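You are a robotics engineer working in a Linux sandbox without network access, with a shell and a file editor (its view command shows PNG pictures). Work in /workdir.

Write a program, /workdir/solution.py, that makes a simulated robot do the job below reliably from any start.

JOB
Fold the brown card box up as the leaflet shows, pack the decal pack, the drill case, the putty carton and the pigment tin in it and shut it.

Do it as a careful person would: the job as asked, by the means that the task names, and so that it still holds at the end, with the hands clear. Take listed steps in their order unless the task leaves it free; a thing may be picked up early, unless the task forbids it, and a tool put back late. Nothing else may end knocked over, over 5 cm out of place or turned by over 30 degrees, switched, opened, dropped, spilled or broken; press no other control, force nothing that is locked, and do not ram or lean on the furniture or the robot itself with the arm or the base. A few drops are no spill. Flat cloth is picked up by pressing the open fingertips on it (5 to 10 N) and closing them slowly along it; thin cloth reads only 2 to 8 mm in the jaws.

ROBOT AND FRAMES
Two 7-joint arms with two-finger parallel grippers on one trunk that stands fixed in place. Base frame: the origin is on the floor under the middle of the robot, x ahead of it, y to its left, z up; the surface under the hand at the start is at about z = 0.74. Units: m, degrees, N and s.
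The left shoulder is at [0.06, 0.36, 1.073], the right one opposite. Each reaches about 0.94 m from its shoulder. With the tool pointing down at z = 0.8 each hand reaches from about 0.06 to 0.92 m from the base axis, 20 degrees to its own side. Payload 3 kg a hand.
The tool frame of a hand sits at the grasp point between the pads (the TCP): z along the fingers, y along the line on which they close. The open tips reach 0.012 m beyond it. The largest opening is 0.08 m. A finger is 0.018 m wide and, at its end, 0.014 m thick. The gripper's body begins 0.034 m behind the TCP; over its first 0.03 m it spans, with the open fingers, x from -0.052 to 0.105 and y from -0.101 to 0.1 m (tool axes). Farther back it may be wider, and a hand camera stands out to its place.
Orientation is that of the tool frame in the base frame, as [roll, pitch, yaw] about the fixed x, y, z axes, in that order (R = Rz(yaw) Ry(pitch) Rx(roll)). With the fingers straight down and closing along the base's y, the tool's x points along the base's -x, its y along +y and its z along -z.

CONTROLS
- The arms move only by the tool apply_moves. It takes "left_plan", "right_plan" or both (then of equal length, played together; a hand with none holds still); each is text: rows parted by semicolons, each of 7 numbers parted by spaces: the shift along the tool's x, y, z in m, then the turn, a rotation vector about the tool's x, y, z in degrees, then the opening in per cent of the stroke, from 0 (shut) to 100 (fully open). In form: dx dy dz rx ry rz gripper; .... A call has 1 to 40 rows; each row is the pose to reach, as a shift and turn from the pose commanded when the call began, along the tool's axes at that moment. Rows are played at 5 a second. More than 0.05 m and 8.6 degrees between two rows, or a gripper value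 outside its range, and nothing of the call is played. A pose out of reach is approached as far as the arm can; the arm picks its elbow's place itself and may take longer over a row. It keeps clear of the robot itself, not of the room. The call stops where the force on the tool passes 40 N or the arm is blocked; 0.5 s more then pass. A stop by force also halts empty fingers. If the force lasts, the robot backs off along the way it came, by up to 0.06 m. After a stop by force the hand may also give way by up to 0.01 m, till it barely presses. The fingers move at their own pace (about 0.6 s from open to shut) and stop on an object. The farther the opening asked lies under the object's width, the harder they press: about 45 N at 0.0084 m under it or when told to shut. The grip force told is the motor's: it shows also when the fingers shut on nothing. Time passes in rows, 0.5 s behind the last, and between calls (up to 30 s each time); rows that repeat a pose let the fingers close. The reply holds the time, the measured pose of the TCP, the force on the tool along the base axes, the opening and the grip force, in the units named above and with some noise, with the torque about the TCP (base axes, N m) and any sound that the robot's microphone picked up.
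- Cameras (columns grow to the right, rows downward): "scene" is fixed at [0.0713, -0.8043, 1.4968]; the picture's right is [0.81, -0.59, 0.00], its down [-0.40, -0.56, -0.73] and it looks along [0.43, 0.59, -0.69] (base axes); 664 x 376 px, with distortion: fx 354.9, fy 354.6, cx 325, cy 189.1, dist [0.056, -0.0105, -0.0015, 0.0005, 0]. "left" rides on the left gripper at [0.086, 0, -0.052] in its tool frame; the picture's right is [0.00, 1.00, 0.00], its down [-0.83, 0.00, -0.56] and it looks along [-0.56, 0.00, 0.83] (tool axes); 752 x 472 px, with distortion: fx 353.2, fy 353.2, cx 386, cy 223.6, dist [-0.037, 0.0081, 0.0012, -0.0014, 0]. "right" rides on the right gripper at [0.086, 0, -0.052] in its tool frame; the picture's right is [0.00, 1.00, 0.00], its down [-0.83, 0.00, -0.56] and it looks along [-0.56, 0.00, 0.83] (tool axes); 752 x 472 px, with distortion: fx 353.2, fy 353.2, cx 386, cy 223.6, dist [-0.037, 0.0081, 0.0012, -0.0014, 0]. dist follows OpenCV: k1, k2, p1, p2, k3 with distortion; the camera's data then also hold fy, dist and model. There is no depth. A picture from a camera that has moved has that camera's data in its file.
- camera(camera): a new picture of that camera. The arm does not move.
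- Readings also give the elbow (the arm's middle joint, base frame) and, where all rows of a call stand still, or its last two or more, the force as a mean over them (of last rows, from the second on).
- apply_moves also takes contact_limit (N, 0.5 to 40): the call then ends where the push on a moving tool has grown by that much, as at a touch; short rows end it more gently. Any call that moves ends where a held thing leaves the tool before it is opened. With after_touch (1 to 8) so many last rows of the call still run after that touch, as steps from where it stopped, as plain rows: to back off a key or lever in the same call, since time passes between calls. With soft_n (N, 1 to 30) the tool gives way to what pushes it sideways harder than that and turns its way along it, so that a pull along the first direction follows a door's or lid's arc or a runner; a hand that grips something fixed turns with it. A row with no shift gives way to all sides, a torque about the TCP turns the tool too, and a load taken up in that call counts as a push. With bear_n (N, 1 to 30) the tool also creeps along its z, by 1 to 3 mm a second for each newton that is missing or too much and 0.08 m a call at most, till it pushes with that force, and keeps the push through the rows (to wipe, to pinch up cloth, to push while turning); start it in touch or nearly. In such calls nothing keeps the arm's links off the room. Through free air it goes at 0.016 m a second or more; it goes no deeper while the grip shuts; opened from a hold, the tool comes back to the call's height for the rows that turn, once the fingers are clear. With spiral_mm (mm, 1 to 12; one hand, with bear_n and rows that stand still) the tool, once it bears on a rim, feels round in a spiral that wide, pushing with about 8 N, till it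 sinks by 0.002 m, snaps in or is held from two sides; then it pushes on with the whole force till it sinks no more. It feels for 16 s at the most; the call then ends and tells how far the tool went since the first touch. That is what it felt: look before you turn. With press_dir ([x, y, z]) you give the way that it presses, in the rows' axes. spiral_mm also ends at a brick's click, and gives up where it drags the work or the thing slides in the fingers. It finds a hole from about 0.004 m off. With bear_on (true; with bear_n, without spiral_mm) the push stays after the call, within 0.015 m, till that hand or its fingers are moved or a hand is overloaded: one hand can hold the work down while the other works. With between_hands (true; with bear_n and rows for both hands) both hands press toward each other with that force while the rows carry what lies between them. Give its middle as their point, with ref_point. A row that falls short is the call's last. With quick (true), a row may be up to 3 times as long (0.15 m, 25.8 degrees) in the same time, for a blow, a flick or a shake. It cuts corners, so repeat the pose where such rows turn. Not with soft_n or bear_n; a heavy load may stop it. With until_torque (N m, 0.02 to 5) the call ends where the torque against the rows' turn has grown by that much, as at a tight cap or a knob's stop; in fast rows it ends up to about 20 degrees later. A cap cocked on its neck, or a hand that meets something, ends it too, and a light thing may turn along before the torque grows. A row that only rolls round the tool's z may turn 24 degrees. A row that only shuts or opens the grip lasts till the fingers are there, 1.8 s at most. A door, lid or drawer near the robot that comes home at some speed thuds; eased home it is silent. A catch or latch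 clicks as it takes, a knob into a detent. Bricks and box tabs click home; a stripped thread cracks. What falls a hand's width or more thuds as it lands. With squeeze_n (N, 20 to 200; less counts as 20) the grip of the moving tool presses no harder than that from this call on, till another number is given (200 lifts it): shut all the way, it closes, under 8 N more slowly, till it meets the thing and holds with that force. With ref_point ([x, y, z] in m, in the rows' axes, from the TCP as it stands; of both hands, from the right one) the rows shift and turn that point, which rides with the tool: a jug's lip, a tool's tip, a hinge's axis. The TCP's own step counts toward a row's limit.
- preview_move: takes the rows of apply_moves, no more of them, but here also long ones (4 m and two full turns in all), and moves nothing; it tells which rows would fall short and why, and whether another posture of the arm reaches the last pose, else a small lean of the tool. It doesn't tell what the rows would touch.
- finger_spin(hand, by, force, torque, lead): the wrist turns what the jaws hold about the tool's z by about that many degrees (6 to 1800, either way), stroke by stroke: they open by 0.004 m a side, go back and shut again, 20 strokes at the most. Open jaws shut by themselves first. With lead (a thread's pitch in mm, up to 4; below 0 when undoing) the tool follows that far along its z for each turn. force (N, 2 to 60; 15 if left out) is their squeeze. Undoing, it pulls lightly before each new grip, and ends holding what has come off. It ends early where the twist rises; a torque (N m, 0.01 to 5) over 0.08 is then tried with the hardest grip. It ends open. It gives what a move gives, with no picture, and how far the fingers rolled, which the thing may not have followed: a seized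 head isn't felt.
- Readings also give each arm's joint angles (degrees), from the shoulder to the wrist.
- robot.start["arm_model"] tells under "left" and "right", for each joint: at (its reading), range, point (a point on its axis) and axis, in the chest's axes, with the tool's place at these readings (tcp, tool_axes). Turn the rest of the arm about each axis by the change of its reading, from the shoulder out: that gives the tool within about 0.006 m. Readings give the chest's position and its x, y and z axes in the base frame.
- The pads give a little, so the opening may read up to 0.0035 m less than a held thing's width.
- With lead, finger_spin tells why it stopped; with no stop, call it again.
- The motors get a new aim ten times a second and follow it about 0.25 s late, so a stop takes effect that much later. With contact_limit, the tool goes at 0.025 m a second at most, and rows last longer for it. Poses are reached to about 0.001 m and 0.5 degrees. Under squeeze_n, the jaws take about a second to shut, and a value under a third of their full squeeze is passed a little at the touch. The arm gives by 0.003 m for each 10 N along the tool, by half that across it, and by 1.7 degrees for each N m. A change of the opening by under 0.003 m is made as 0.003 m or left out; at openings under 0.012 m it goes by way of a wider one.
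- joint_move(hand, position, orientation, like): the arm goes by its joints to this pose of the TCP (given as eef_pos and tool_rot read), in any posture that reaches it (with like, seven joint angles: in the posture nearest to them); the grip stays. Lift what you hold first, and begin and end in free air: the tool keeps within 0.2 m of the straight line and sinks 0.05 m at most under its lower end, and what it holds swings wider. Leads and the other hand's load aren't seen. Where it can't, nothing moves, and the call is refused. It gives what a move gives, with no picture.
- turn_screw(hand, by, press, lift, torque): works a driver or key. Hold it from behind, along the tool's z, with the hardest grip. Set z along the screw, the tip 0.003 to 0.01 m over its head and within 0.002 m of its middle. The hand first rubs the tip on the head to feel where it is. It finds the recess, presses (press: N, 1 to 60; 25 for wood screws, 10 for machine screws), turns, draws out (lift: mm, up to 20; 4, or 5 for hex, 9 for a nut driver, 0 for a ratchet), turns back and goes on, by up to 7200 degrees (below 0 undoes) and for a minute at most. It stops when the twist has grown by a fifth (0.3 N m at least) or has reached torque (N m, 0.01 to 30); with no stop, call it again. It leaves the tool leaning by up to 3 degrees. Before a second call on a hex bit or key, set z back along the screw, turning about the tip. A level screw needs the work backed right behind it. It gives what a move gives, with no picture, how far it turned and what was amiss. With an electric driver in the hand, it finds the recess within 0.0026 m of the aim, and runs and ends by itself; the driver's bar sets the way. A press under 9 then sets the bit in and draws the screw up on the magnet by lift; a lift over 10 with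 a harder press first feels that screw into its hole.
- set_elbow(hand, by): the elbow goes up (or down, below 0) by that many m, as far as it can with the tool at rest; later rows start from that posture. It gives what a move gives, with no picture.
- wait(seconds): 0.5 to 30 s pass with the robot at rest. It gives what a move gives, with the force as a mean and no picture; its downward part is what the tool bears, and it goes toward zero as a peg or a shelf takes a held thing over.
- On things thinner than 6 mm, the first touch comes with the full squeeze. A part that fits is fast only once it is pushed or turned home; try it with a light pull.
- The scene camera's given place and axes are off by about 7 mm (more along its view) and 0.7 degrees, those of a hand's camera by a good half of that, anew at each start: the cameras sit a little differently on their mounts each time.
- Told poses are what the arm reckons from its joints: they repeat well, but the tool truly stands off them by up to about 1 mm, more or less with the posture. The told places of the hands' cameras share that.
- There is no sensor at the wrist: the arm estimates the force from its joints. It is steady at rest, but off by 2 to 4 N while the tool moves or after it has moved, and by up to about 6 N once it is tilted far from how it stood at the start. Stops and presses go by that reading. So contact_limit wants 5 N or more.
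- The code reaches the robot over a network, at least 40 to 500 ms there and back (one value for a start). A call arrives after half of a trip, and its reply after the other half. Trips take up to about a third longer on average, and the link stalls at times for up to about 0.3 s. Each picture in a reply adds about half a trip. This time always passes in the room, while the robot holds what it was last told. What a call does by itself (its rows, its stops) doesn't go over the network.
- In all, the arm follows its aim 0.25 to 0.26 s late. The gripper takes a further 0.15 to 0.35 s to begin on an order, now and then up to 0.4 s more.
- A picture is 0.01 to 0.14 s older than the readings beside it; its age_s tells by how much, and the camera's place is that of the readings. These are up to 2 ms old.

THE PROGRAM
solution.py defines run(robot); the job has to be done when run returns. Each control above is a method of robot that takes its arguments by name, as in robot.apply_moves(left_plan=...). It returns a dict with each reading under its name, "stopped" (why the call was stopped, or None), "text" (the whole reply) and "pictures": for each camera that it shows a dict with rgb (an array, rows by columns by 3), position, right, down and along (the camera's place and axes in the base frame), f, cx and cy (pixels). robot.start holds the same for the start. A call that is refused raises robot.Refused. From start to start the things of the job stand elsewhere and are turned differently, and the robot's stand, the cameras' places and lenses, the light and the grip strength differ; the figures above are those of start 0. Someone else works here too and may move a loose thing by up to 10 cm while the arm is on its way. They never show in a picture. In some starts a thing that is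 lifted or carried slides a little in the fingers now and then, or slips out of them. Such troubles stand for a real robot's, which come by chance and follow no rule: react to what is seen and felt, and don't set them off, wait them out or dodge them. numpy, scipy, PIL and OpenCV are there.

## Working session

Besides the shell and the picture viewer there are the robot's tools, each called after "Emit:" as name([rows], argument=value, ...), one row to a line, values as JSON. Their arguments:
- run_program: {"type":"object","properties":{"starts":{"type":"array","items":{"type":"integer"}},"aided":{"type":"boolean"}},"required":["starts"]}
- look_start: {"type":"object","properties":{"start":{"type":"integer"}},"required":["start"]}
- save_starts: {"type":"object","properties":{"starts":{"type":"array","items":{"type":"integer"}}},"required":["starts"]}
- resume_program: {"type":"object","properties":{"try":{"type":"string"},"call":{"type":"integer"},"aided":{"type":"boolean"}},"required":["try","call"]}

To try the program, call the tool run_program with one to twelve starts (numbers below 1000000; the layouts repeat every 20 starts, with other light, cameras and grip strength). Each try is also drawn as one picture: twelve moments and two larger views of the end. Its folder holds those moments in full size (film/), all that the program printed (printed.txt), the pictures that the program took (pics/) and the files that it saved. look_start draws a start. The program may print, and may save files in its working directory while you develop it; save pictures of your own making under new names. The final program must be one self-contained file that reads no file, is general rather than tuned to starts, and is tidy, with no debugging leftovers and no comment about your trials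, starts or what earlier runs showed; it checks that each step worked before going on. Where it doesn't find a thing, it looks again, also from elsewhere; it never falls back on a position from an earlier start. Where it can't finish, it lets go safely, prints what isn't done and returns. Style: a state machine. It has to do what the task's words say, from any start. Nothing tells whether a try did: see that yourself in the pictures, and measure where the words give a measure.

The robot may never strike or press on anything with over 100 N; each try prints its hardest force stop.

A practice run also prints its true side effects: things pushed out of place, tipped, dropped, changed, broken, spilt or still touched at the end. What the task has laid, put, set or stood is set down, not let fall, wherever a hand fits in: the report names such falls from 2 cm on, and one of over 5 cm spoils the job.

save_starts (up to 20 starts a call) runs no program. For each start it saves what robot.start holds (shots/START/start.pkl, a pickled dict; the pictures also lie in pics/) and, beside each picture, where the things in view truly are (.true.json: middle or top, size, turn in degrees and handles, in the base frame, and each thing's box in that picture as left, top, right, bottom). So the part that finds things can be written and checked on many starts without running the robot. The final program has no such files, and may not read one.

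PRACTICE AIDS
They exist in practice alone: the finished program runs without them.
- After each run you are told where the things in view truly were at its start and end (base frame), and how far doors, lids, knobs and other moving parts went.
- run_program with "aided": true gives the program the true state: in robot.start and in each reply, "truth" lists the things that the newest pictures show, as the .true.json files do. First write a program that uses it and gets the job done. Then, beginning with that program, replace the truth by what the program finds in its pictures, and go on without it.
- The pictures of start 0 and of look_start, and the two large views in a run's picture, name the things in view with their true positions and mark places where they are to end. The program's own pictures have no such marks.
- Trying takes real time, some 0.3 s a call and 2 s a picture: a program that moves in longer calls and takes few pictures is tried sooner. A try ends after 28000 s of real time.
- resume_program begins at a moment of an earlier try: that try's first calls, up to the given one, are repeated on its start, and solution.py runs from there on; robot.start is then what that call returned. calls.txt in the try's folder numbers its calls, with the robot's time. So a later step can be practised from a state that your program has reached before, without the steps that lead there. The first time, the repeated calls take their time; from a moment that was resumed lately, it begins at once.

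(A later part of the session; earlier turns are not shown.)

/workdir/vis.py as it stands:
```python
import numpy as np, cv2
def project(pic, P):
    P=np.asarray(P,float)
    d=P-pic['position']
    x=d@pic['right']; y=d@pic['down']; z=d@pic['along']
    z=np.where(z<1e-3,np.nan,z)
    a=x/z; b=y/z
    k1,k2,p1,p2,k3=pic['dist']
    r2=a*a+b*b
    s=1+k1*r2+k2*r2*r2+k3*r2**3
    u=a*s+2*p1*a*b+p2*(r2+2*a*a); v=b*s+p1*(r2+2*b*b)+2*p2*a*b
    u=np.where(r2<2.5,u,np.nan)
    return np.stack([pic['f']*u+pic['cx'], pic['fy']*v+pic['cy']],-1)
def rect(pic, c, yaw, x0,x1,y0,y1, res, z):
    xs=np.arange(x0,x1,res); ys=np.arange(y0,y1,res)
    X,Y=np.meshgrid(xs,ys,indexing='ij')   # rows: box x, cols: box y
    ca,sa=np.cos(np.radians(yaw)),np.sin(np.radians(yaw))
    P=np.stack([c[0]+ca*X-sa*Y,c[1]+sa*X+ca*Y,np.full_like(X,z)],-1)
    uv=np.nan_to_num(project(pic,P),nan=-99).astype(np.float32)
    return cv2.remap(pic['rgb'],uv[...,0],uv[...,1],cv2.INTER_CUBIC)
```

View /workdir/v/r4.png

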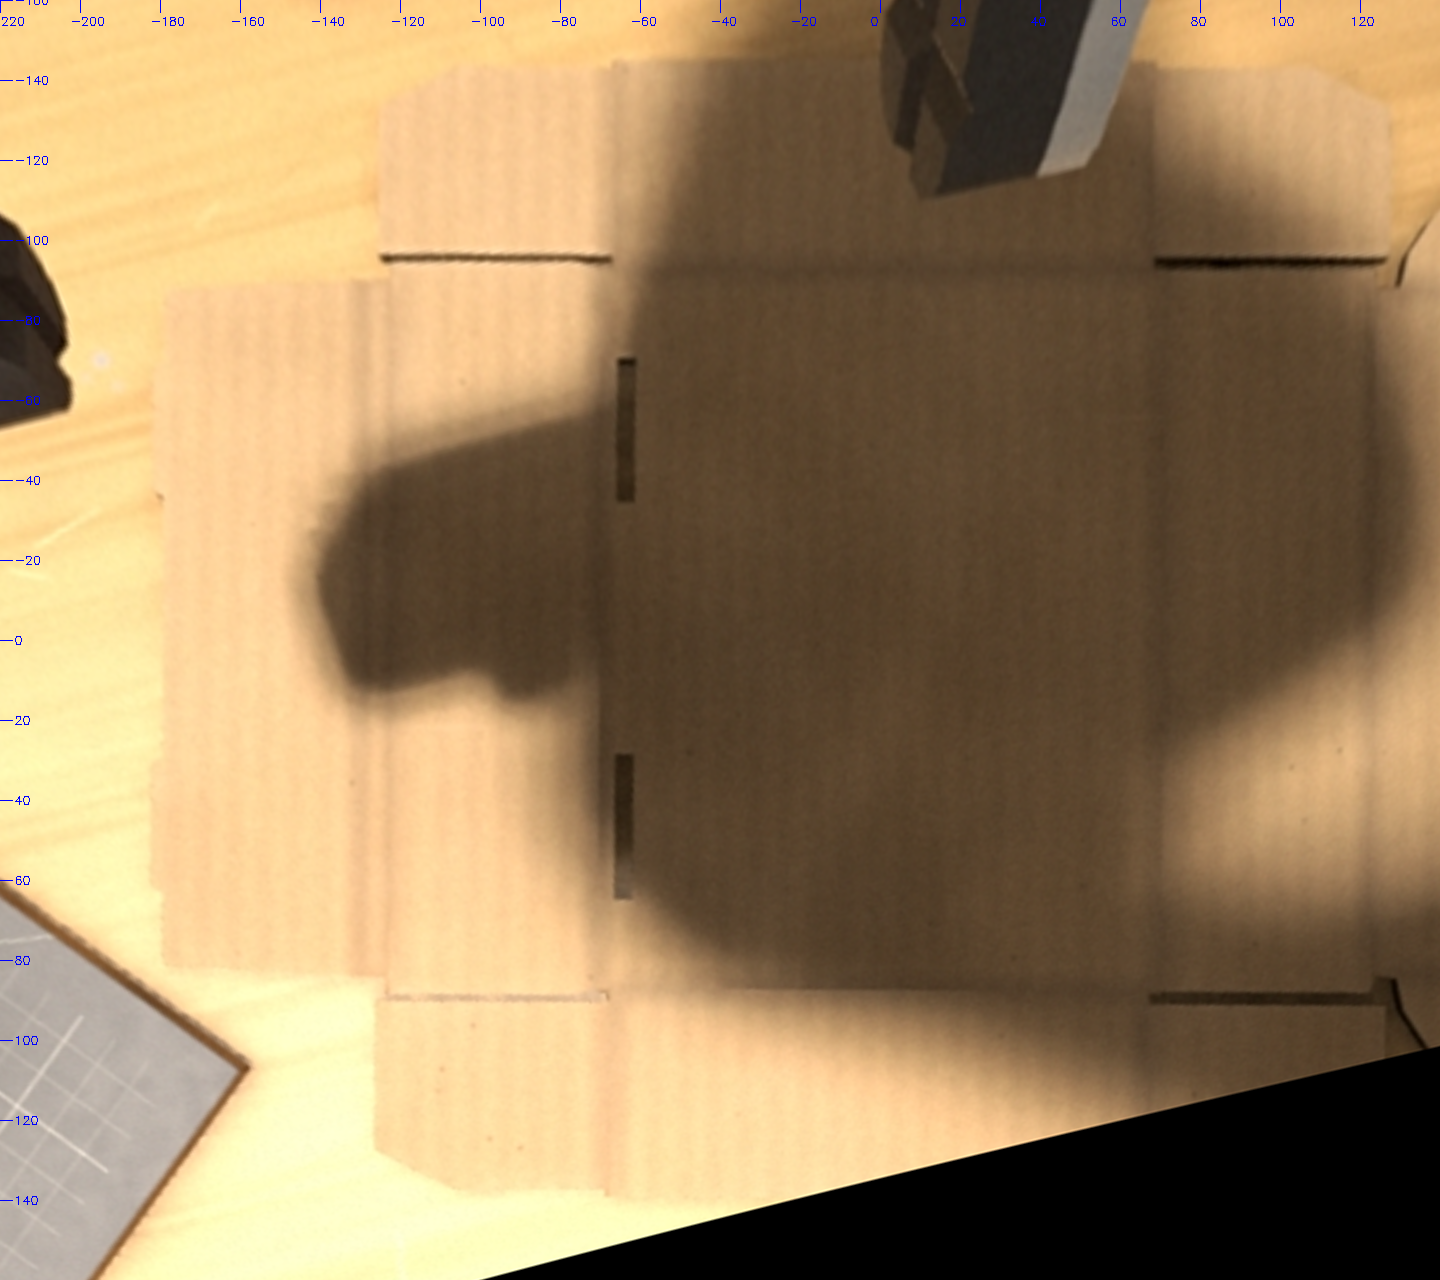

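View /workdir/v/r5.png

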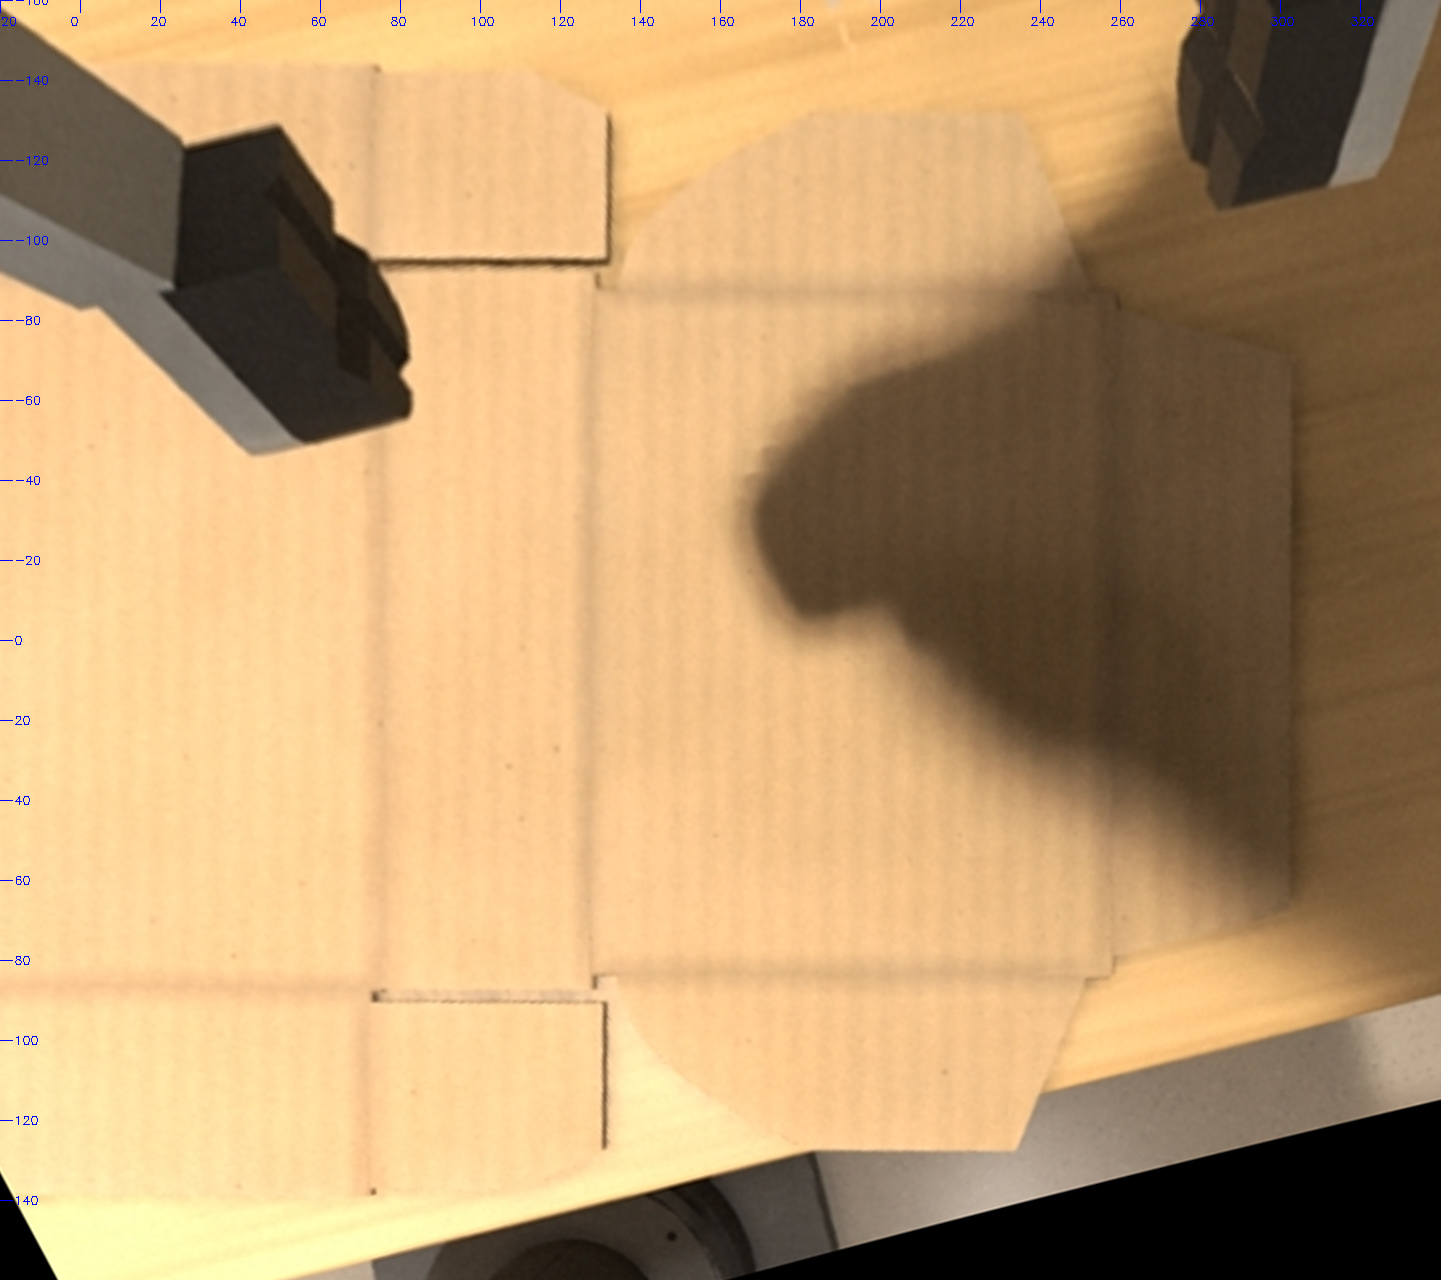

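View /workdir/runs/002_start0/film.png

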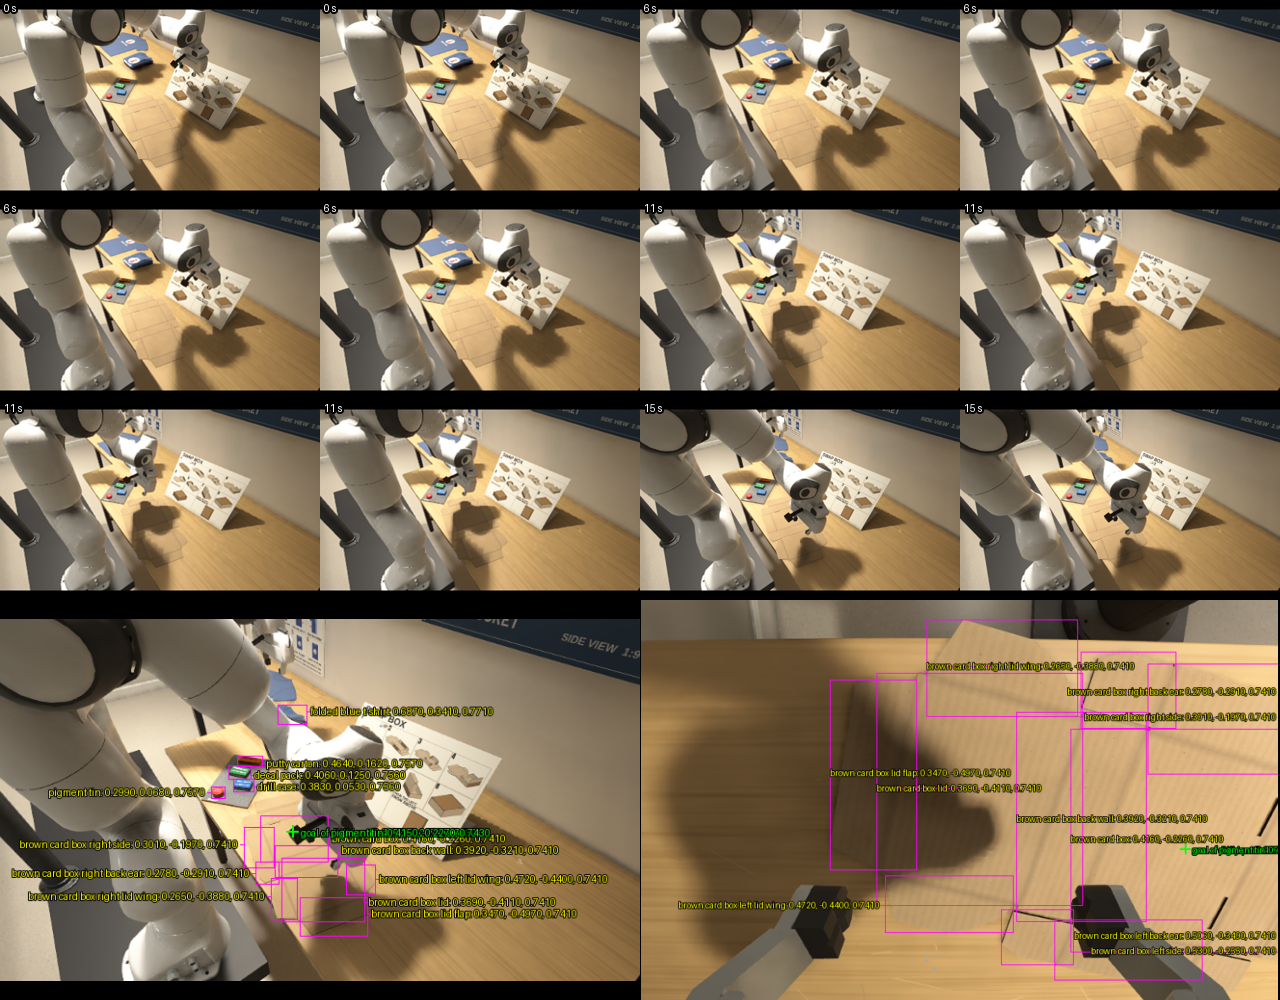

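```bash
cd /workdir; python3 -m pip list 2>/dev/null; python3 --version; which gcc g++; python3 -c "
import pickle,numpy as np
for s in range(20):
    d=pickle.load(open(f'shots/{s}/start.pkl','rb'))
    p=d['pictures']
    print(s,d['left_eef_pos'],d['left_tool_rot'],d['right_eef_pos'],d['right_tool_rot'],d['chest position'],p['scene']['position'],p['scene']['f'],p['right']['f'],p['right']['rgb'].shape, p['left']['f'])
"
```

```text
Python 3.13.15
0 [0.6168, 0.1899, 1.0586] [-180.0, 0.0, -180.0] [0.6303, -0.282, 1.0167] [-180.0, 0.1, -180.0] [-0.0001, -0.0001, 1.073] [ 0.0713 -0.8043  1.4968] 354.9 353.2 (472, 752, 3) 353.2
1 [0.5792, 0.1372, 0.9949] [-179.9, 0.1, -179.9] [0.4629, -0.2322, 1.0721] [-180.0, 0.0, -180.0] [0.0002, 0.0001, 1.073] [ 0.0015 -0.8607  1.3885] 498.4 353.2 (472, 752, 3) 353.2
2 [0.5445, 0.3727, 1.0804] [-180.0, 0.0, -179.9] [0.5724, -0.1994, 1.0496] [-180.0, 0.0, -180.0] [0.0001, 0.0, 1.0729] [ 0.2034 -0.6831  1.5199] 355.4 353.2 (472, 752, 3) 353.2
3 [0.5994, 0.2367, 0.9903] [180.0, 0.0, -179.9] [0.5283, -0.2009, 0.9884] [-180.0, 0.0, -180.0] [-0.0001, 0.0002, 1.0728] [ 0.2238 -0.8282  1.3729] 360.6 353.2 (472, 752, 3) 353.2
4 [0.6356, 0.2023, 1.0557] [-180.0, 0.0, -179.9] [0.542, -0.2592, 1.0126] [-180.0, 0.0, -179.9] [0.0001, -0.0001, 1.0731] [-0.0806  0.2292  1.4684] 498.4 353.2 (472, 752, 3) 353.2
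5 [0.538, 0.2592, 1.0456] [-180.0, 0.1, -179.9] [0.6191, -0.2317, 0.9847] [-180.0, 0.0, -180.0] [0.0, 0.0002, 1.073] [-0.1101  0.2442  1.4721] 498.4 353.2 (472, 752, 3) 353.2
6 [0.4708, 0.2165, 1.0746] [-180.0, 0.1, 179.9] [0.5487, -0.2981, 1.0733] [-180.0, 0.0, 180.0] [0.0, -0.0, 1.073] [ 0.2693 -0.7737  1.4162] 360.7 353.2 (472, 752, 3) 353.2
7 [0.5972, 0.2838, 1.0746] [-180.0, 0.0, 179.9] [0.5113, -0.138, 0.9861] [180.0, 0.0, -180.0] [0.0, -0.0, 1.0729] [0.3767 0.8387 1.091 ] 495.2 353.2 (472, 752, 3) 353.2
8 [0.5185, 0.2453, 1.0255] [-180.0, 0.0, -179.9] [0.592, -0.2186, 1.0696] [180.0, 0.0, 180.0] [-0.0001, 0.0, 1.0731] [ 0.2379 -0.7306  1.5874] 405.0 353.2 (472, 752, 3) 353.2
9 [0.5301, 0.4524, 1.0224] [180.0, 0.1, 180.0] [0.6485, -0.0454, 1.0511] [-180.0, 0.0, -180.0] [-0.0001, -0.0, 1.073] [0.0177 0.8648 1.0812] 498.4 353.2 (472, 752, 3) 353.2
10 [0.5947, 0.2879, 0.9893] [-180.0, 0.0, 180.0] [0.5886, -0.1329, 1.0019] [-180.0, 0.0, 180.0] [-0.0, 0.0002, 1.0731] [ 0.1705 -0.6566  1.4988] 471.7 353.2 (472, 752, 3) 353.2
11 [0.5191, 0.435, 0.9785] [-180.0, 0.0, -179.9] [0.4802, -0.0697, 0.9883] [-180.0, 0.0, -180.0] [-0.0, 0.0001, 1.0729] [0.2909 0.3703 1.7258] 458.7 353.2 (472, 752, 3) 353.2
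12 [0.5026, 0.2972, 1.0784] [-180.0, 0.0, 180.0] [0.5244, -0.1457, 1.0545] [-180.0, 0.0, -180.0] [-0.0001, -0.0, 1.0731] [0.0652 0.2407 1.5768] 498.4 353.2 (472, 752, 3) 353.2
13 [0.4311, 0.2971, 0.9785] [-180.0, 0.0, 180.0] [0.6417, -0.1381, 1.0562] [-180.0, 0.0, 180.0] [-0.0001, -0.0001, 1.0731] [ 0.1352 -0.6517  1.4921] 498.4 353.2 (472, 752, 3) 353.2
14 [0.5207, 0.1489, 1.0556] [-180.0, 0.0, -180.0] [0.5071, -0.2738, 1.0056] [179.9, 0.0, -179.9] [0.0, -0.0001, 1.0731] [0.0717 1.0296 1.1725] 498.4 353.2 (472, 752, 3) 353.2
15 [0.5541, 0.1123, 0.9914] [-180.0, 0.0, -179.9] [0.5349, -0.2573, 1.0122] [180.0, 0.0, -180.0] [-0.0002, 0.0, 1.073] [-0.0966 -0.7401  1.4925] 491.0 353.2 (472, 752, 3) 353.2
16 [0.5942, 0.3347, 0.9768] [180.0, 0.0, 180.0] [0.4834, -0.1729, 0.9979] [180.0, 0.1, -179.9] [0.0001, -0.0001, 1.073] [ 0.3213 -0.6725  1.5763] 344.0 353.2 (472, 752, 3) 353.2
17 [0.5444, 0.2933, 1.0147] [180.0, 0.0, -179.9] [0.5878, -0.1775, 1.0374] [180.0, 0.0, 180.0] [-0.0001, 0.0, 1.0731] [-0.0392 -0.6061  1.5385] 498.4 353.2 (472, 752, 3) 353.2
18 [0.6258, 0.2272, 1.0506] [180.0, 0.0, -180.0] [0.5405, -0.2845, 0.9958] [180.0, 0.0, -179.9] [-0.0001, -0.0001, 1.0728] [ 0.5205 -0.6746  1.5809] 318.6 353.2 (472, 752, 3) 353.2
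19 [0.56, 0.1739, 1.054] [-180.0, 0.0, -179.9] [0.5061, -0.2254, 1.0635] [-180.0, 0.0, -179.9] [0.0001, 0.0001, 1.073] [ 0.2904 -0.3398  1.7624] 378.4 353.2 (472, 752, 3) 353.2which: no gcc in (/usr/local/sbin:/usr/local/bin:/usr/sbin:/usr/bin:/sbin:/bin)
which: no g++ in (/usr/local/sbin:/usr/local/bin:/usr/sbin:/usr/bin:/sbin:/bin)
```

```bash
cd /workdir; cat > lib.py <<'EOF'
import numpy as np, pickle, json, cv2
from scipy.spatial.transform import Rotation as Rot
np.set_printoptions(precision=4, suppress=True, linewidth=160)
CAM = np.array([0.086, 0, -0.052])
RC = Rot.from_matrix(np.array([[0,1,0],[-0.827,0,-0.562],[-0.562,0,0.827]]).T).as_matrix()
def unit(v):
    v=np.asarray(v,float); return v/np.linalg.norm(v)
def rot(axis,deg): return Rot.from_rotvec(unit(axis)*np.radians(deg)).as_matrix()
def look(c, t, right):
    a = unit(np.array(t)-np.array(c))
    x = np.array(right,float); x = unit(x-a*(x@a))
    R = np.stack([x, np.cross(a,x), a],1) @ RC.T
    return np.array(c)-R@CAM, R
def frame(z,x):
    z=unit(z); x=np.array(x,float); x=unit(x-z*(x@z)); return np.stack([x,np.cross(z,x),z],1)
class Rig:
    def __init__(s, robot):
        s.robot=robot; s.r=robot.start; s.cmd={}; s.g={}; s.T={}; s.pics=[]
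        for h in ('left','right'):
            s.cmd[h]=s.pose(h); s.g[h]=min(100,s.r[h+'_finger_gap']/0.0008)
            if s.g[h]<3: s.g[h]=0
        s.note(s.r)
    def note(s,r):
        s.r=r; s.seen=[]
        for t in r.get('truth',[]): 
            n=t['name'].replace('brown card box ','')
            s.T[n]=t; s.seen.append(n)
    def pose(s,h):
        return np.array(s.r[h+'_eef_pos']), Rot.from_euler('xyz', s.r[h+'_tool_rot'], degrees=True).as_matrix()
    def force(s,h): return np.array(s.r[h+'_ft_force'])
    def sync(s,h): s.cmd[h]=s.pose(h)
    def dense(s,h,way,step,turn):
        p0,R0=s.cmd[h]; g0=s.g[h]; out=[]
        for w in way:
            p,R=w[0],w[1]; g=w[2] if len(w)>2 and w[2] is not None else g0
            v=Rot.from_matrix(R0.T@R).as_rotvec()
            n=int(max(np.linalg.norm(p-p0)/step,np.degrees(np.linalg.norm(v))/turn)-1e-6)+1
            for k in range(1,n+1): out.append((p0+(p-p0)*k/n,R0@Rot.from_rotvec(v*k/n).as_matrix(),g))
            p0,R0,g0=p,R,g
        return out
    def go(s, step=0.035, turn=7.5, sync=False, opts={}, **ways):
        rows={h:s.dense(h,w,step,turn) for h,w in ways.items()}
        n=max(len(v) for v in rows.values())
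        for h in rows: rows[h]+= [rows[h][-1]]*(n-len(rows[h]))
        for i in range(0,n,40):
            a={}
            for h in rows:
                p0,R0=s.cmd[h]
                a[h+'_plan']=';'.join('%.5f %.5f %.5f %.3f %.3f %.3f %.1f'%(*(R0.T@(p-p0)),*Rot.from_matrix(R0.T@R).as_rotvec(degrees=True),g) for p,R,g in rows[h][i:i+40])
            r=s.robot.apply_moves(**a,**opts); s.note(r)
            for h in rows:
                l=rows[h][i:i+40][-1]; s.cmd[h]=l[:2]; s.g[h]=l[2]
            extra=[l for l in r['text'].split('\n') if not l.startswith(('time_s','left_','right_','chest','left joints','right joints'))]
            if extra or r['stopped']: print('   >>',r['stopped'],extra)
            if r['stopped']:
                for h in rows: s.sync(h)
                return r['stopped']
        for h in rows:
            e=np.linalg.norm(s.pose(h)[0]-s.cmd[h][0])
            if e>0.004: print('   off',h,s.pose(h)[0]-s.cmd[h][0], s.r[h+'_joint angles'])
            if sync: s.sync(h)
    def cam(s,c):
        r=s.robot.camera(camera=c); s.note(r); p=dict(r['pictures'][c]); p['cam']=c
        p['state']={k:v for k,v in r.items() if k not in('pictures','text')}
        s.pics.append(p); return p
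    def save(s): pickle.dump(s.pics,open('views.pkl','wb'))
    def ang(s): return {n:s.T[n]['now'] for n in s.seen if 'now' in s.T[n]}
class Box:
    def __init__(s,c,yaw):
        s.o=np.array([c[0],c[1],0.74]); s.R=rot((0,0,1),yaw)
    def P(s,x,y,z): return s.o+s.R@np.array([x,y,z])/1000
    def L(s,p): return s.R.T@(np.array(p)-s.o)*1000
    def at(s,pt,R,off=(0,0,12),g=None):
        Rw=s.R@R
        return (s.P(*pt)-Rw@np.array(off)/1000,Rw,g)
EOF
cat > mk.sh <<'EOF'
#!/bin/sh
cat lib.py $1 > solution.py
EOF
chmod +x mk.sh
cat > e1.py <<'EOF'
def run(robot):
    g=Rig(robot)
    p=np.array([0.45,-0.12,1.0])
    D=frame((0,0,-1),(-1,0,0))
    # left camera looks sideways at the right hand
    pl,Rl=look((0.45,0.20,1.02),(0.45,-0.12,1.04),(-1,0,0))
    print(pl,Rl)
    g.go(left=[(np.array([0.5,0.3,1.05]),frame((0,0,-1),(0,1,0)),100)],right=[(p,D,0)],sync=True)
    g.go(left=[(pl,Rl,100)],sync=True)
    g.cam('left')
    g.go(right=[(p,frame((0,0,-1),(0,1,0)),0)],sync=True)
    g.cam('left')
    p2=np.array([0.45,0.03,1.035])
    g.go(right=[(p,frame((0,0,-1),(0,-1,0)),100)],sync=True)
    g.cam('left')
    print(g.r['text'])
    g.save()
EOF
./mk.sh e1.py; python3 -c "
from lib import *
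print(look((0.45,0.20,1.02),(0.45,-0.12,1.04),(-1,0,0)));print(look((0.45,0.20,1.02),(0.45,-0.12,1.04),(1,0,0)))"
```

```text
(array([0.45  , 0.1062, 0.9839]), array([[ 0.    , -1.    ,  0.    ],
       [ 0.6126,  0.    , -0.7904],
       [ 0.7904,  0.    ,  0.6126]]))
(array([0.45  , 0.1114, 1.0675]), array([[ 0.    ,  1.    ,  0.    ],
       [ 0.5094,  0.    , -0.8605],
       [-0.8605,  0.    , -0.5094]]))
```

```bash
cd /workdir; sed -i 's/(0.45,-0.12,1.04),(-1,0,0))/(0.45,-0.12,1.04),(1,0,0))/' e1.py; ./mk.sh e1.py
```

```text
(no output)
```

Emit:
run_program(starts=[0], aided=true)

```text
start 0: the program ran to its end; ended at 13 s after 7 calls; force stops 0; side effects: none; picture: runs/003_start0/film.png
truly, at the start (base frame, m): brown card box middle [0.416, -0.226, 0.741], turned 166.0 degrees; decal pack middle [0.406, 0.125, 0.756], turned -54.0 degrees; brown card box inside top [0.415, -0.227, 0.743], turned 166.0 degrees; drill case middle [0.383, 0.053, 0.756], turned -45.0 degrees; putty carton middle [0.464, 0.162, 0.757], turned -47.0 degrees; pigment tin middle [0.299, 0.068, 0.757], turned -50.0 degrees; box leaflet middle [0.741, -0.312, 0.873], turned -81.0 degrees; brown card box left side middle [0.53, -0.255, 0.741], turned to -0.0 degrees (shut 90.0, open 0.0); brown card box left back ear middle [0.506, -0.349, 0.741], turned to 0.0 degrees (shut 90.0, open 0.0); brown card box left front ear middle [0.554, -0.16, 0.741], turned to -0.0 degrees (shut 90.0, open 0.0); folded blue t-shirt middle [0.687, 0.341, 0.771], turned -89.0 degrees; folded blue t-shirt middle [0.697, 0.345, 0.75], turned -91.0 degrees; brown card box left lid wing middle [0.472, -0.44, 0.741], turned to 0.0 degrees (shut 90.0, open 0.0);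 brown card box back wall middle [0.392, -0.321, 0.741], turned to -0.0 degrees (shut 90.0, open 0.0); brown card box front wall middle [0.44, -0.13, 0.741], turned to -0.0 degrees (shut 90.0, open 0.0); brown card box wall top middle [0.447, -0.101, 0.741], turned to -0.0 degrees (shut 90.0, open 0.0)
truly, at the end (base frame, m): brown card box middle [0.416, -0.226, 0.741], turned 166.0 degrees; decal pack middle [0.406, 0.125, 0.756], turned -54.0 degrees; brown card box inside top [0.415, -0.227, 0.743], turned 166.0 degrees; drill case middle [0.383, 0.053, 0.756], turned -45.0 degrees; putty carton middle [0.464, 0.162, 0.757], turned -47.0 degrees; pigment tin middle [0.299, 0.068, 0.757], turned -50.0 degrees; brown card box front wall middle [0.44, -0.13, 0.741], turned to -0.0 degrees (shut 90.0, open 0.0); brown card box wall top middle [0.447, -0.101, 0.741], turned to -0.0 degrees (shut 90.0, open 0.0); brown card box inner wall middle [0.454, -0.073, 0.741], turned to -0.0 degrees (shut 90.0, open 0.0); brown card box left front ear middle [0.554, -0.16, 0.741], turned to -0.0 degrees (shut 90.0, open 0.0); brown card box right front ear middle [0.325, -0.102, 0.741], turned to -0.0 degrees (shut 90.0, open 0.0); brown card box left side middle [0.53, -0.255, 0.741], turned to -0.0 degrees (shut 90.0, open 0.0); brown card box right side middle [0.301, -0.197, 0.741], turned to -0.0 degrees (shut 90.0, open 0.0); supplies board middle [0.394, 0.102, 0.744], turned -50.0 degrees; brown card box back wall middle [0.392, -0.321, 0.741], turned to -0.0 degrees (shut 90.0, open 0.0); brown card box left back ear middle [0.506, -0.349, 0.741], turned to 0.0 degrees (shut 90.0, open 0.0)
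truly, parts that move: brown card box left side turns from 90 (shut) to 0 (open) degrees: -0 at the start, -0 to -0 on the way, -0 at the end; brown card box left back ear turns from 90 (shut) to 0 (open) degrees: 0 at the start, 0 to 0 on the way, 0 at the end; brown card box left front ear turns from 90 (shut) to 0 (open) degrees: -0 at the start, -0 to -0 on the way, -0 at the end; brown card box left lid wing turns from 90 (shut) to 0 (open) degrees: 0 at the start, 0 to 0 on the way, 0 at the end; brown card box back wall turns from 90 (shut) to 0 (open) degrees: -0 at the start, -0 to -0 on the way, -0 at the end; brown card box front wall turns from 90 (shut) to 0 (open) degrees: -0 at the start, -0 to -0 on the way, -0 at the end; brown card box wall top turns from 90 (shut) to 0 (open) degrees: -0 at the start, -0 to -0 on the way, -0 at the end; brown card box inner wall turns from 90 (shut) to 0 (open) degrees: -0 at the start, -0 to -0 on the way, -0 at the end
[0.45   0.1114 1.0675] [[ 0.      1.      0.    ]
 [ 0.5094  0.     -0.8605]
 [-0.8605  0.     -0.5094]]
   >> None ['right hand out of reach, approached as far as the arm can: row 8 (row 8: joint 2, 7 at its end (1 is at the shoulder); short by 0.002 m and 10.0 degrees)']
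taken
```

```bash
cd /workdir; cat runs/003_start0/printed.txt; python3 -c "
import pickle,cv2,numpy as np
from vis import *
from lib import *
v=pickle.load(open('runs/003_start0/views.pkl','rb'))
out=[]
for i,pic in enumerate(v[:2]):
    st=pic['state']; p=np.array(st['right_eef_pos']); R=Rot.from_euler('xyz',st['right_tool_rot'],degrees=True).as_matrix()
    res=0.0004
    a=np.arange(-0.15,0.15,res); zs=np.arange(-0.30,0.03,res)
    Z,A=np.meshgrid(zs,a,indexing='ij')
    ax=R[:,0] if i==0 else R[:,1]
    P=p+A[...,None]*ax+Z[...,None]*R[:,2]
    uv=np.nan_to_num(project(pic,P),nan=-99).astype(np.float32)
    im=cv2.remap(pic['rgb'],uv[...,0],uv[...,1],cv2.INTER_CUBIC)[...,::-1].copy()
    for y in np.arange(-0.14,0.15,0.02):
        c=int(round((y+0.15)/res)); cv2.line(im,(c,im.shape[0]-12),(c,im.shape[0]),(255,0,0),1); cv2.putText(im,'%d'%round(y*1000),(c-10,im.shape[0]-15),0,0.4,(255,0,0))
    for x in np.arange(-0.30,0.03,0.02):
        c=int(round((x+0.30)/res)); cv2.line(im,(0,c),(12,c),(255,0,0),1); cv2.putText(im,'%d'%round(x*1000),(14,c+4),0,0.4,(255,0,0))
    out.append(im)
cv2.imwrite('v/a.png',np.hstack(out))
"
```

```text
[0.45   0.1114 1.0675] [[ 0.      1.      0.    ]
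 [ 0.5094  0.     -0.8605]
 [-0.8605  0.     -0.5094]]
   >> None ['right hand out of reach, approached as far as the arm can: row 8 (row 8: joint 2, 7 at its end (1 is at the shoulder); short by 0.002 m and 10.0 degrees)']
takenTraceback (most recent call last):
  File "<string>", line 8, in <module>
    st=pic['state']; p=np.array(st['right_eef_pos']); R=Rot.from_euler('xyz',st['right_tool_rot'],degrees=True).as_matrix()
                                ~~^^^^^^^^^^^^^^^^^
KeyError: 'right_eef_pos'
```

View /workdir/v/a.png

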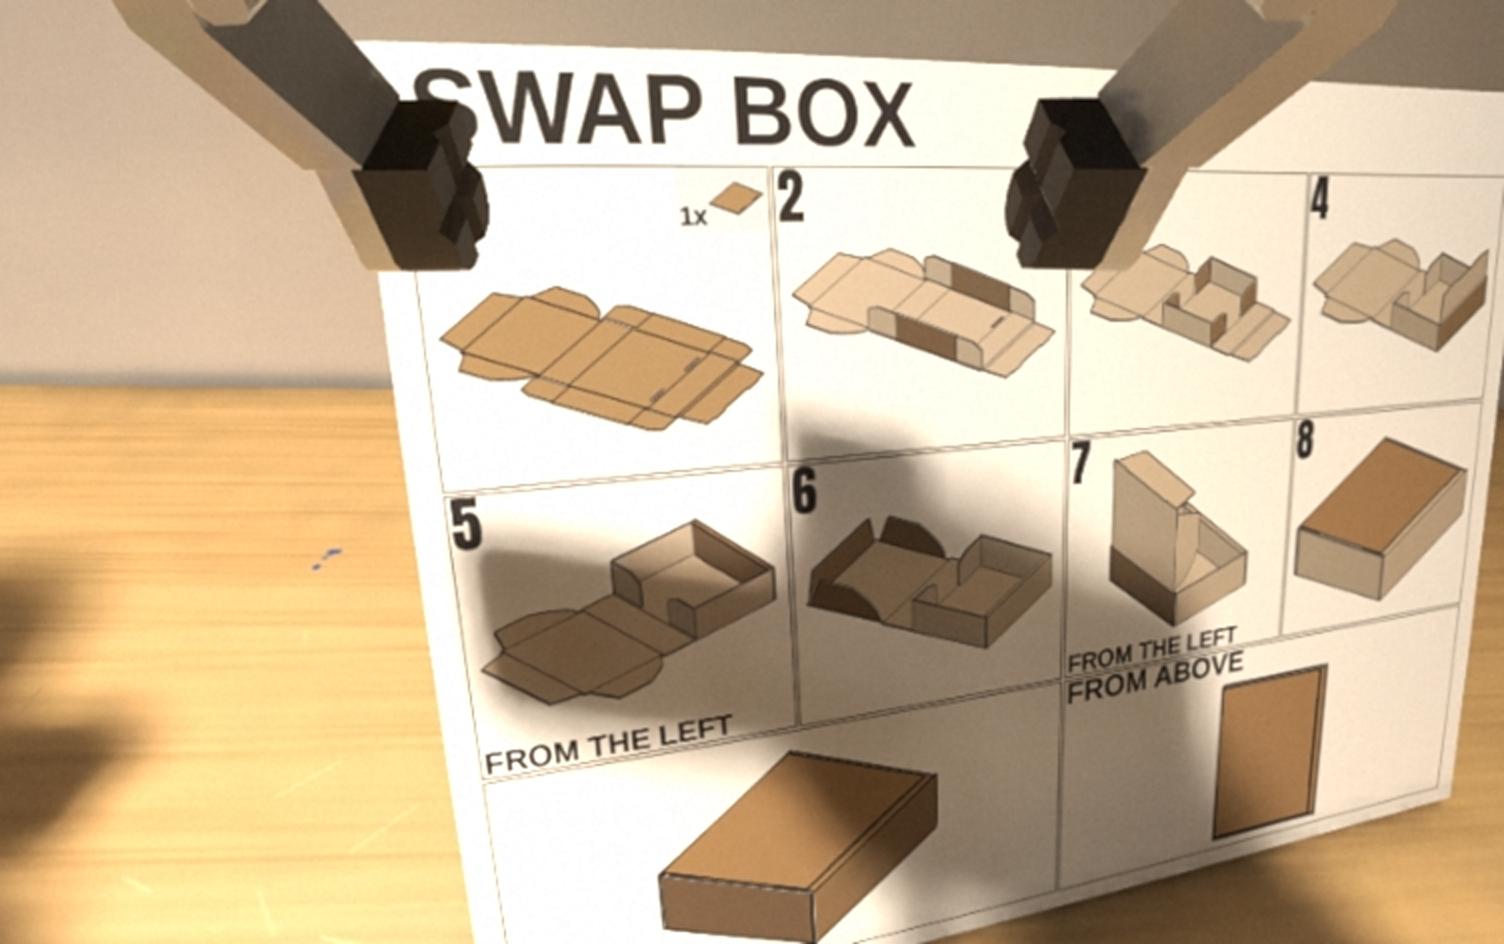

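```bash
cd /workdir; python3 - <<'EOF'
s=open('lib.py').read()
s=s.replace("s.r=r; s.seen=[]","s.seen=[]\n        if 'left_eef_pos' in r: s.r=r")
s=s.replace("for k,v in r.items() if k not in('pictures','text')}","for k,v in s.r.items() if k not in('pictures','text')}; p['truth']=r.get('truth')")
open('lib.py','w').write(s)
EOF
python3 -c "
import pickle,cv2,numpy as np
from vis import *
from lib import *
v=pickle.load(open('runs/003_start0/views.pkl','rb'))
out=[]
for i,pic in enumerate(v[:2]):
    p=np.array([0.45,-0.12,1.0]); R=frame((0,0,-1),(-1,0,0) if i==0 else (0,1,0))
    res=0.0004
    a=np.arange(-0.15,0.15,res); zs=np.arange(-0.30,0.03,res)
    Z,A=np.meshgrid(zs,a,indexing='ij')
    ax=R[:,0] if i==0 else R[:,1]
    P=p+A[...,None]*ax+Z[...,None]*R[:,2]
    uv=np.nan_to_num(project(pic,P),nan=-99).astype(np.float32)
    im=cv2.remap(pic['rgb'],uv[...,0],uv[...,1],cv2.INTER_CUBIC)[...,::-1].copy()
    for y in np.arange(-0.14,0.15,0.02):
        c=int(round((y+0.15)/res)); cv2.line(im,(c,im.shape[0]-12),(c,im.shape[0]),(255,0,0),1); cv2.putText(im,'%d'%round(y*1000),(c-10,im.shape[0]-15),0,0.4,(255,0,0))
    for x in np.arange(-0.30,0.03,0.02):
        c=int(round((x+0.30)/res)); cv2.line(im,(0,c),(12,c),(255,0,0),1); cv2.putText(im,'%d'%round(x*1000),(14,c+4),0,0.4,(255,0,0))
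    out.append(im)
cv2.imwrite('v/a.png',np.hstack(out))
"
```

```text
(no output)
```

View /workdir/v/a.png

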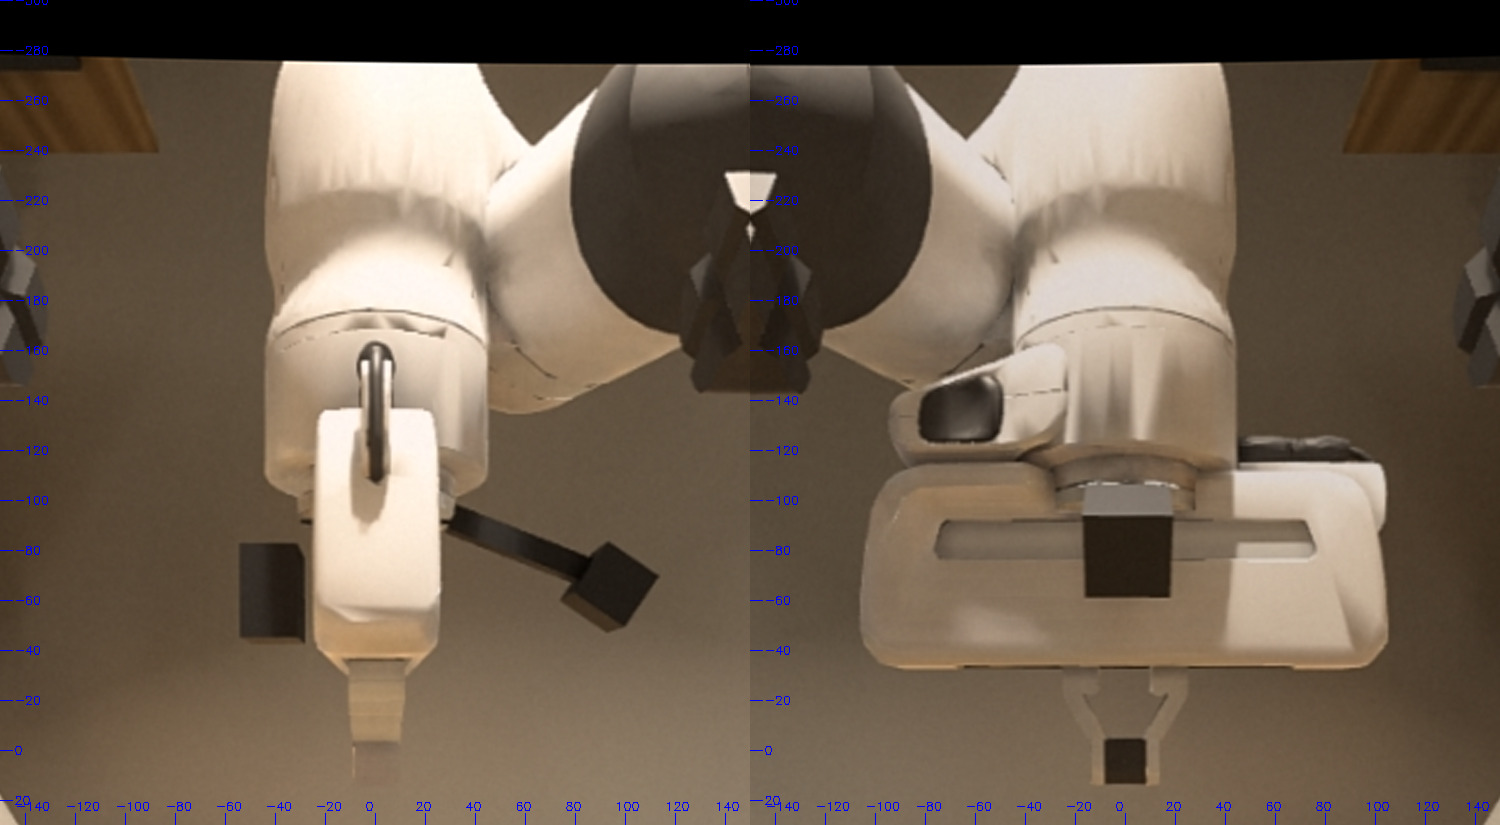

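```bash
cd /workdir; cat > e2.py <<'EOF'
def lean(dirn,deg,x):
    d=np.array([dirn[0],dirn[1],0.]); a=np.radians(deg)
    return frame(-d*np.sin(a)+np.array([0,0,-np.cos(a)]),x)
def run(robot):
    g=Rig(robot); t=g.T['brown card box']; B=Box(t['centre'],t['yaw'])
    def st(tag,h='right'):
        p,R=g.pose(h); b=g.T['brown card box']
        print(tag,'tip',B.L(p+R@[0,0,0.012]).round(1),'F',(B.R.T@g.force(h)).round(1),'Fl',(B.R.T@g.force('left')).round(1),{k:v for k,v in g.ang().items() if abs(v)>0.4},b['centre'],b['yaw'],b['tilt'])
    RL=lean((0,-1),30,(0,1,0)); RR=frame((0,0,-1),(1,0,0))
    g.go(left=[B.at((-55,-50,120),RL,g=0)],right=[B.at((160,40,200),RR,g=0)],sync=True)
    g.go(left=[B.at((-55,-50,8),RL,(-9,0,12))],right=[B.at((160,40,8),RR)],sync=True)
    g.cam('right'); st('above')
    g.go(left=[B.at((-55,-50,-6),RL,(-9,0,12))],step=0.002,opts=dict(contact_limit=15)); st('hold','left')
    g.go(right=[B.at((160,40,-5),RR)],step=0.002,opts=dict(contact_limit=6)); st('table')
    z0=B.L(g.pose('right')[0])[2]-12
    g.go(right=[B.at((160,40,0.6),RR)]); st('up')
    for x in (156,154,153,152):
        g.go(right=[B.at((x,40,0.6),RR)]); st('in')
    r=51.8
    for a in list(range(5,50,5)):
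        g.go(right=[B.at((91.5+r*np.cos(np.radians(a))+9,40,0.6+r*np.sin(np.radians(a))),RR)]); st('arc %d'%a)
    g.cam('right'); g.cam('left')
    for x in (120,110,100,93):
        g.go(right=[B.at((x+9,40,38),RR)],step=0.005); st('push')
    g.cam('right')
    g.go(right=[B.at((150,40,38),RR)],step=0.005); st('rel')
    g.note(robot.wait(seconds=5)); st('wait')
    for x in (80,70,60):
        g.go(right=[B.at((x+9,40,30),RR)],step=0.005); st('push')
        g.go(right=[B.at((140,40,30),RR)],step=0.005); st('rel')
    g.cam('right'); g.cam('scene'); st('end')
    g.save()
EOF
./mk.sh e2.py
```

```text
(no output)
```

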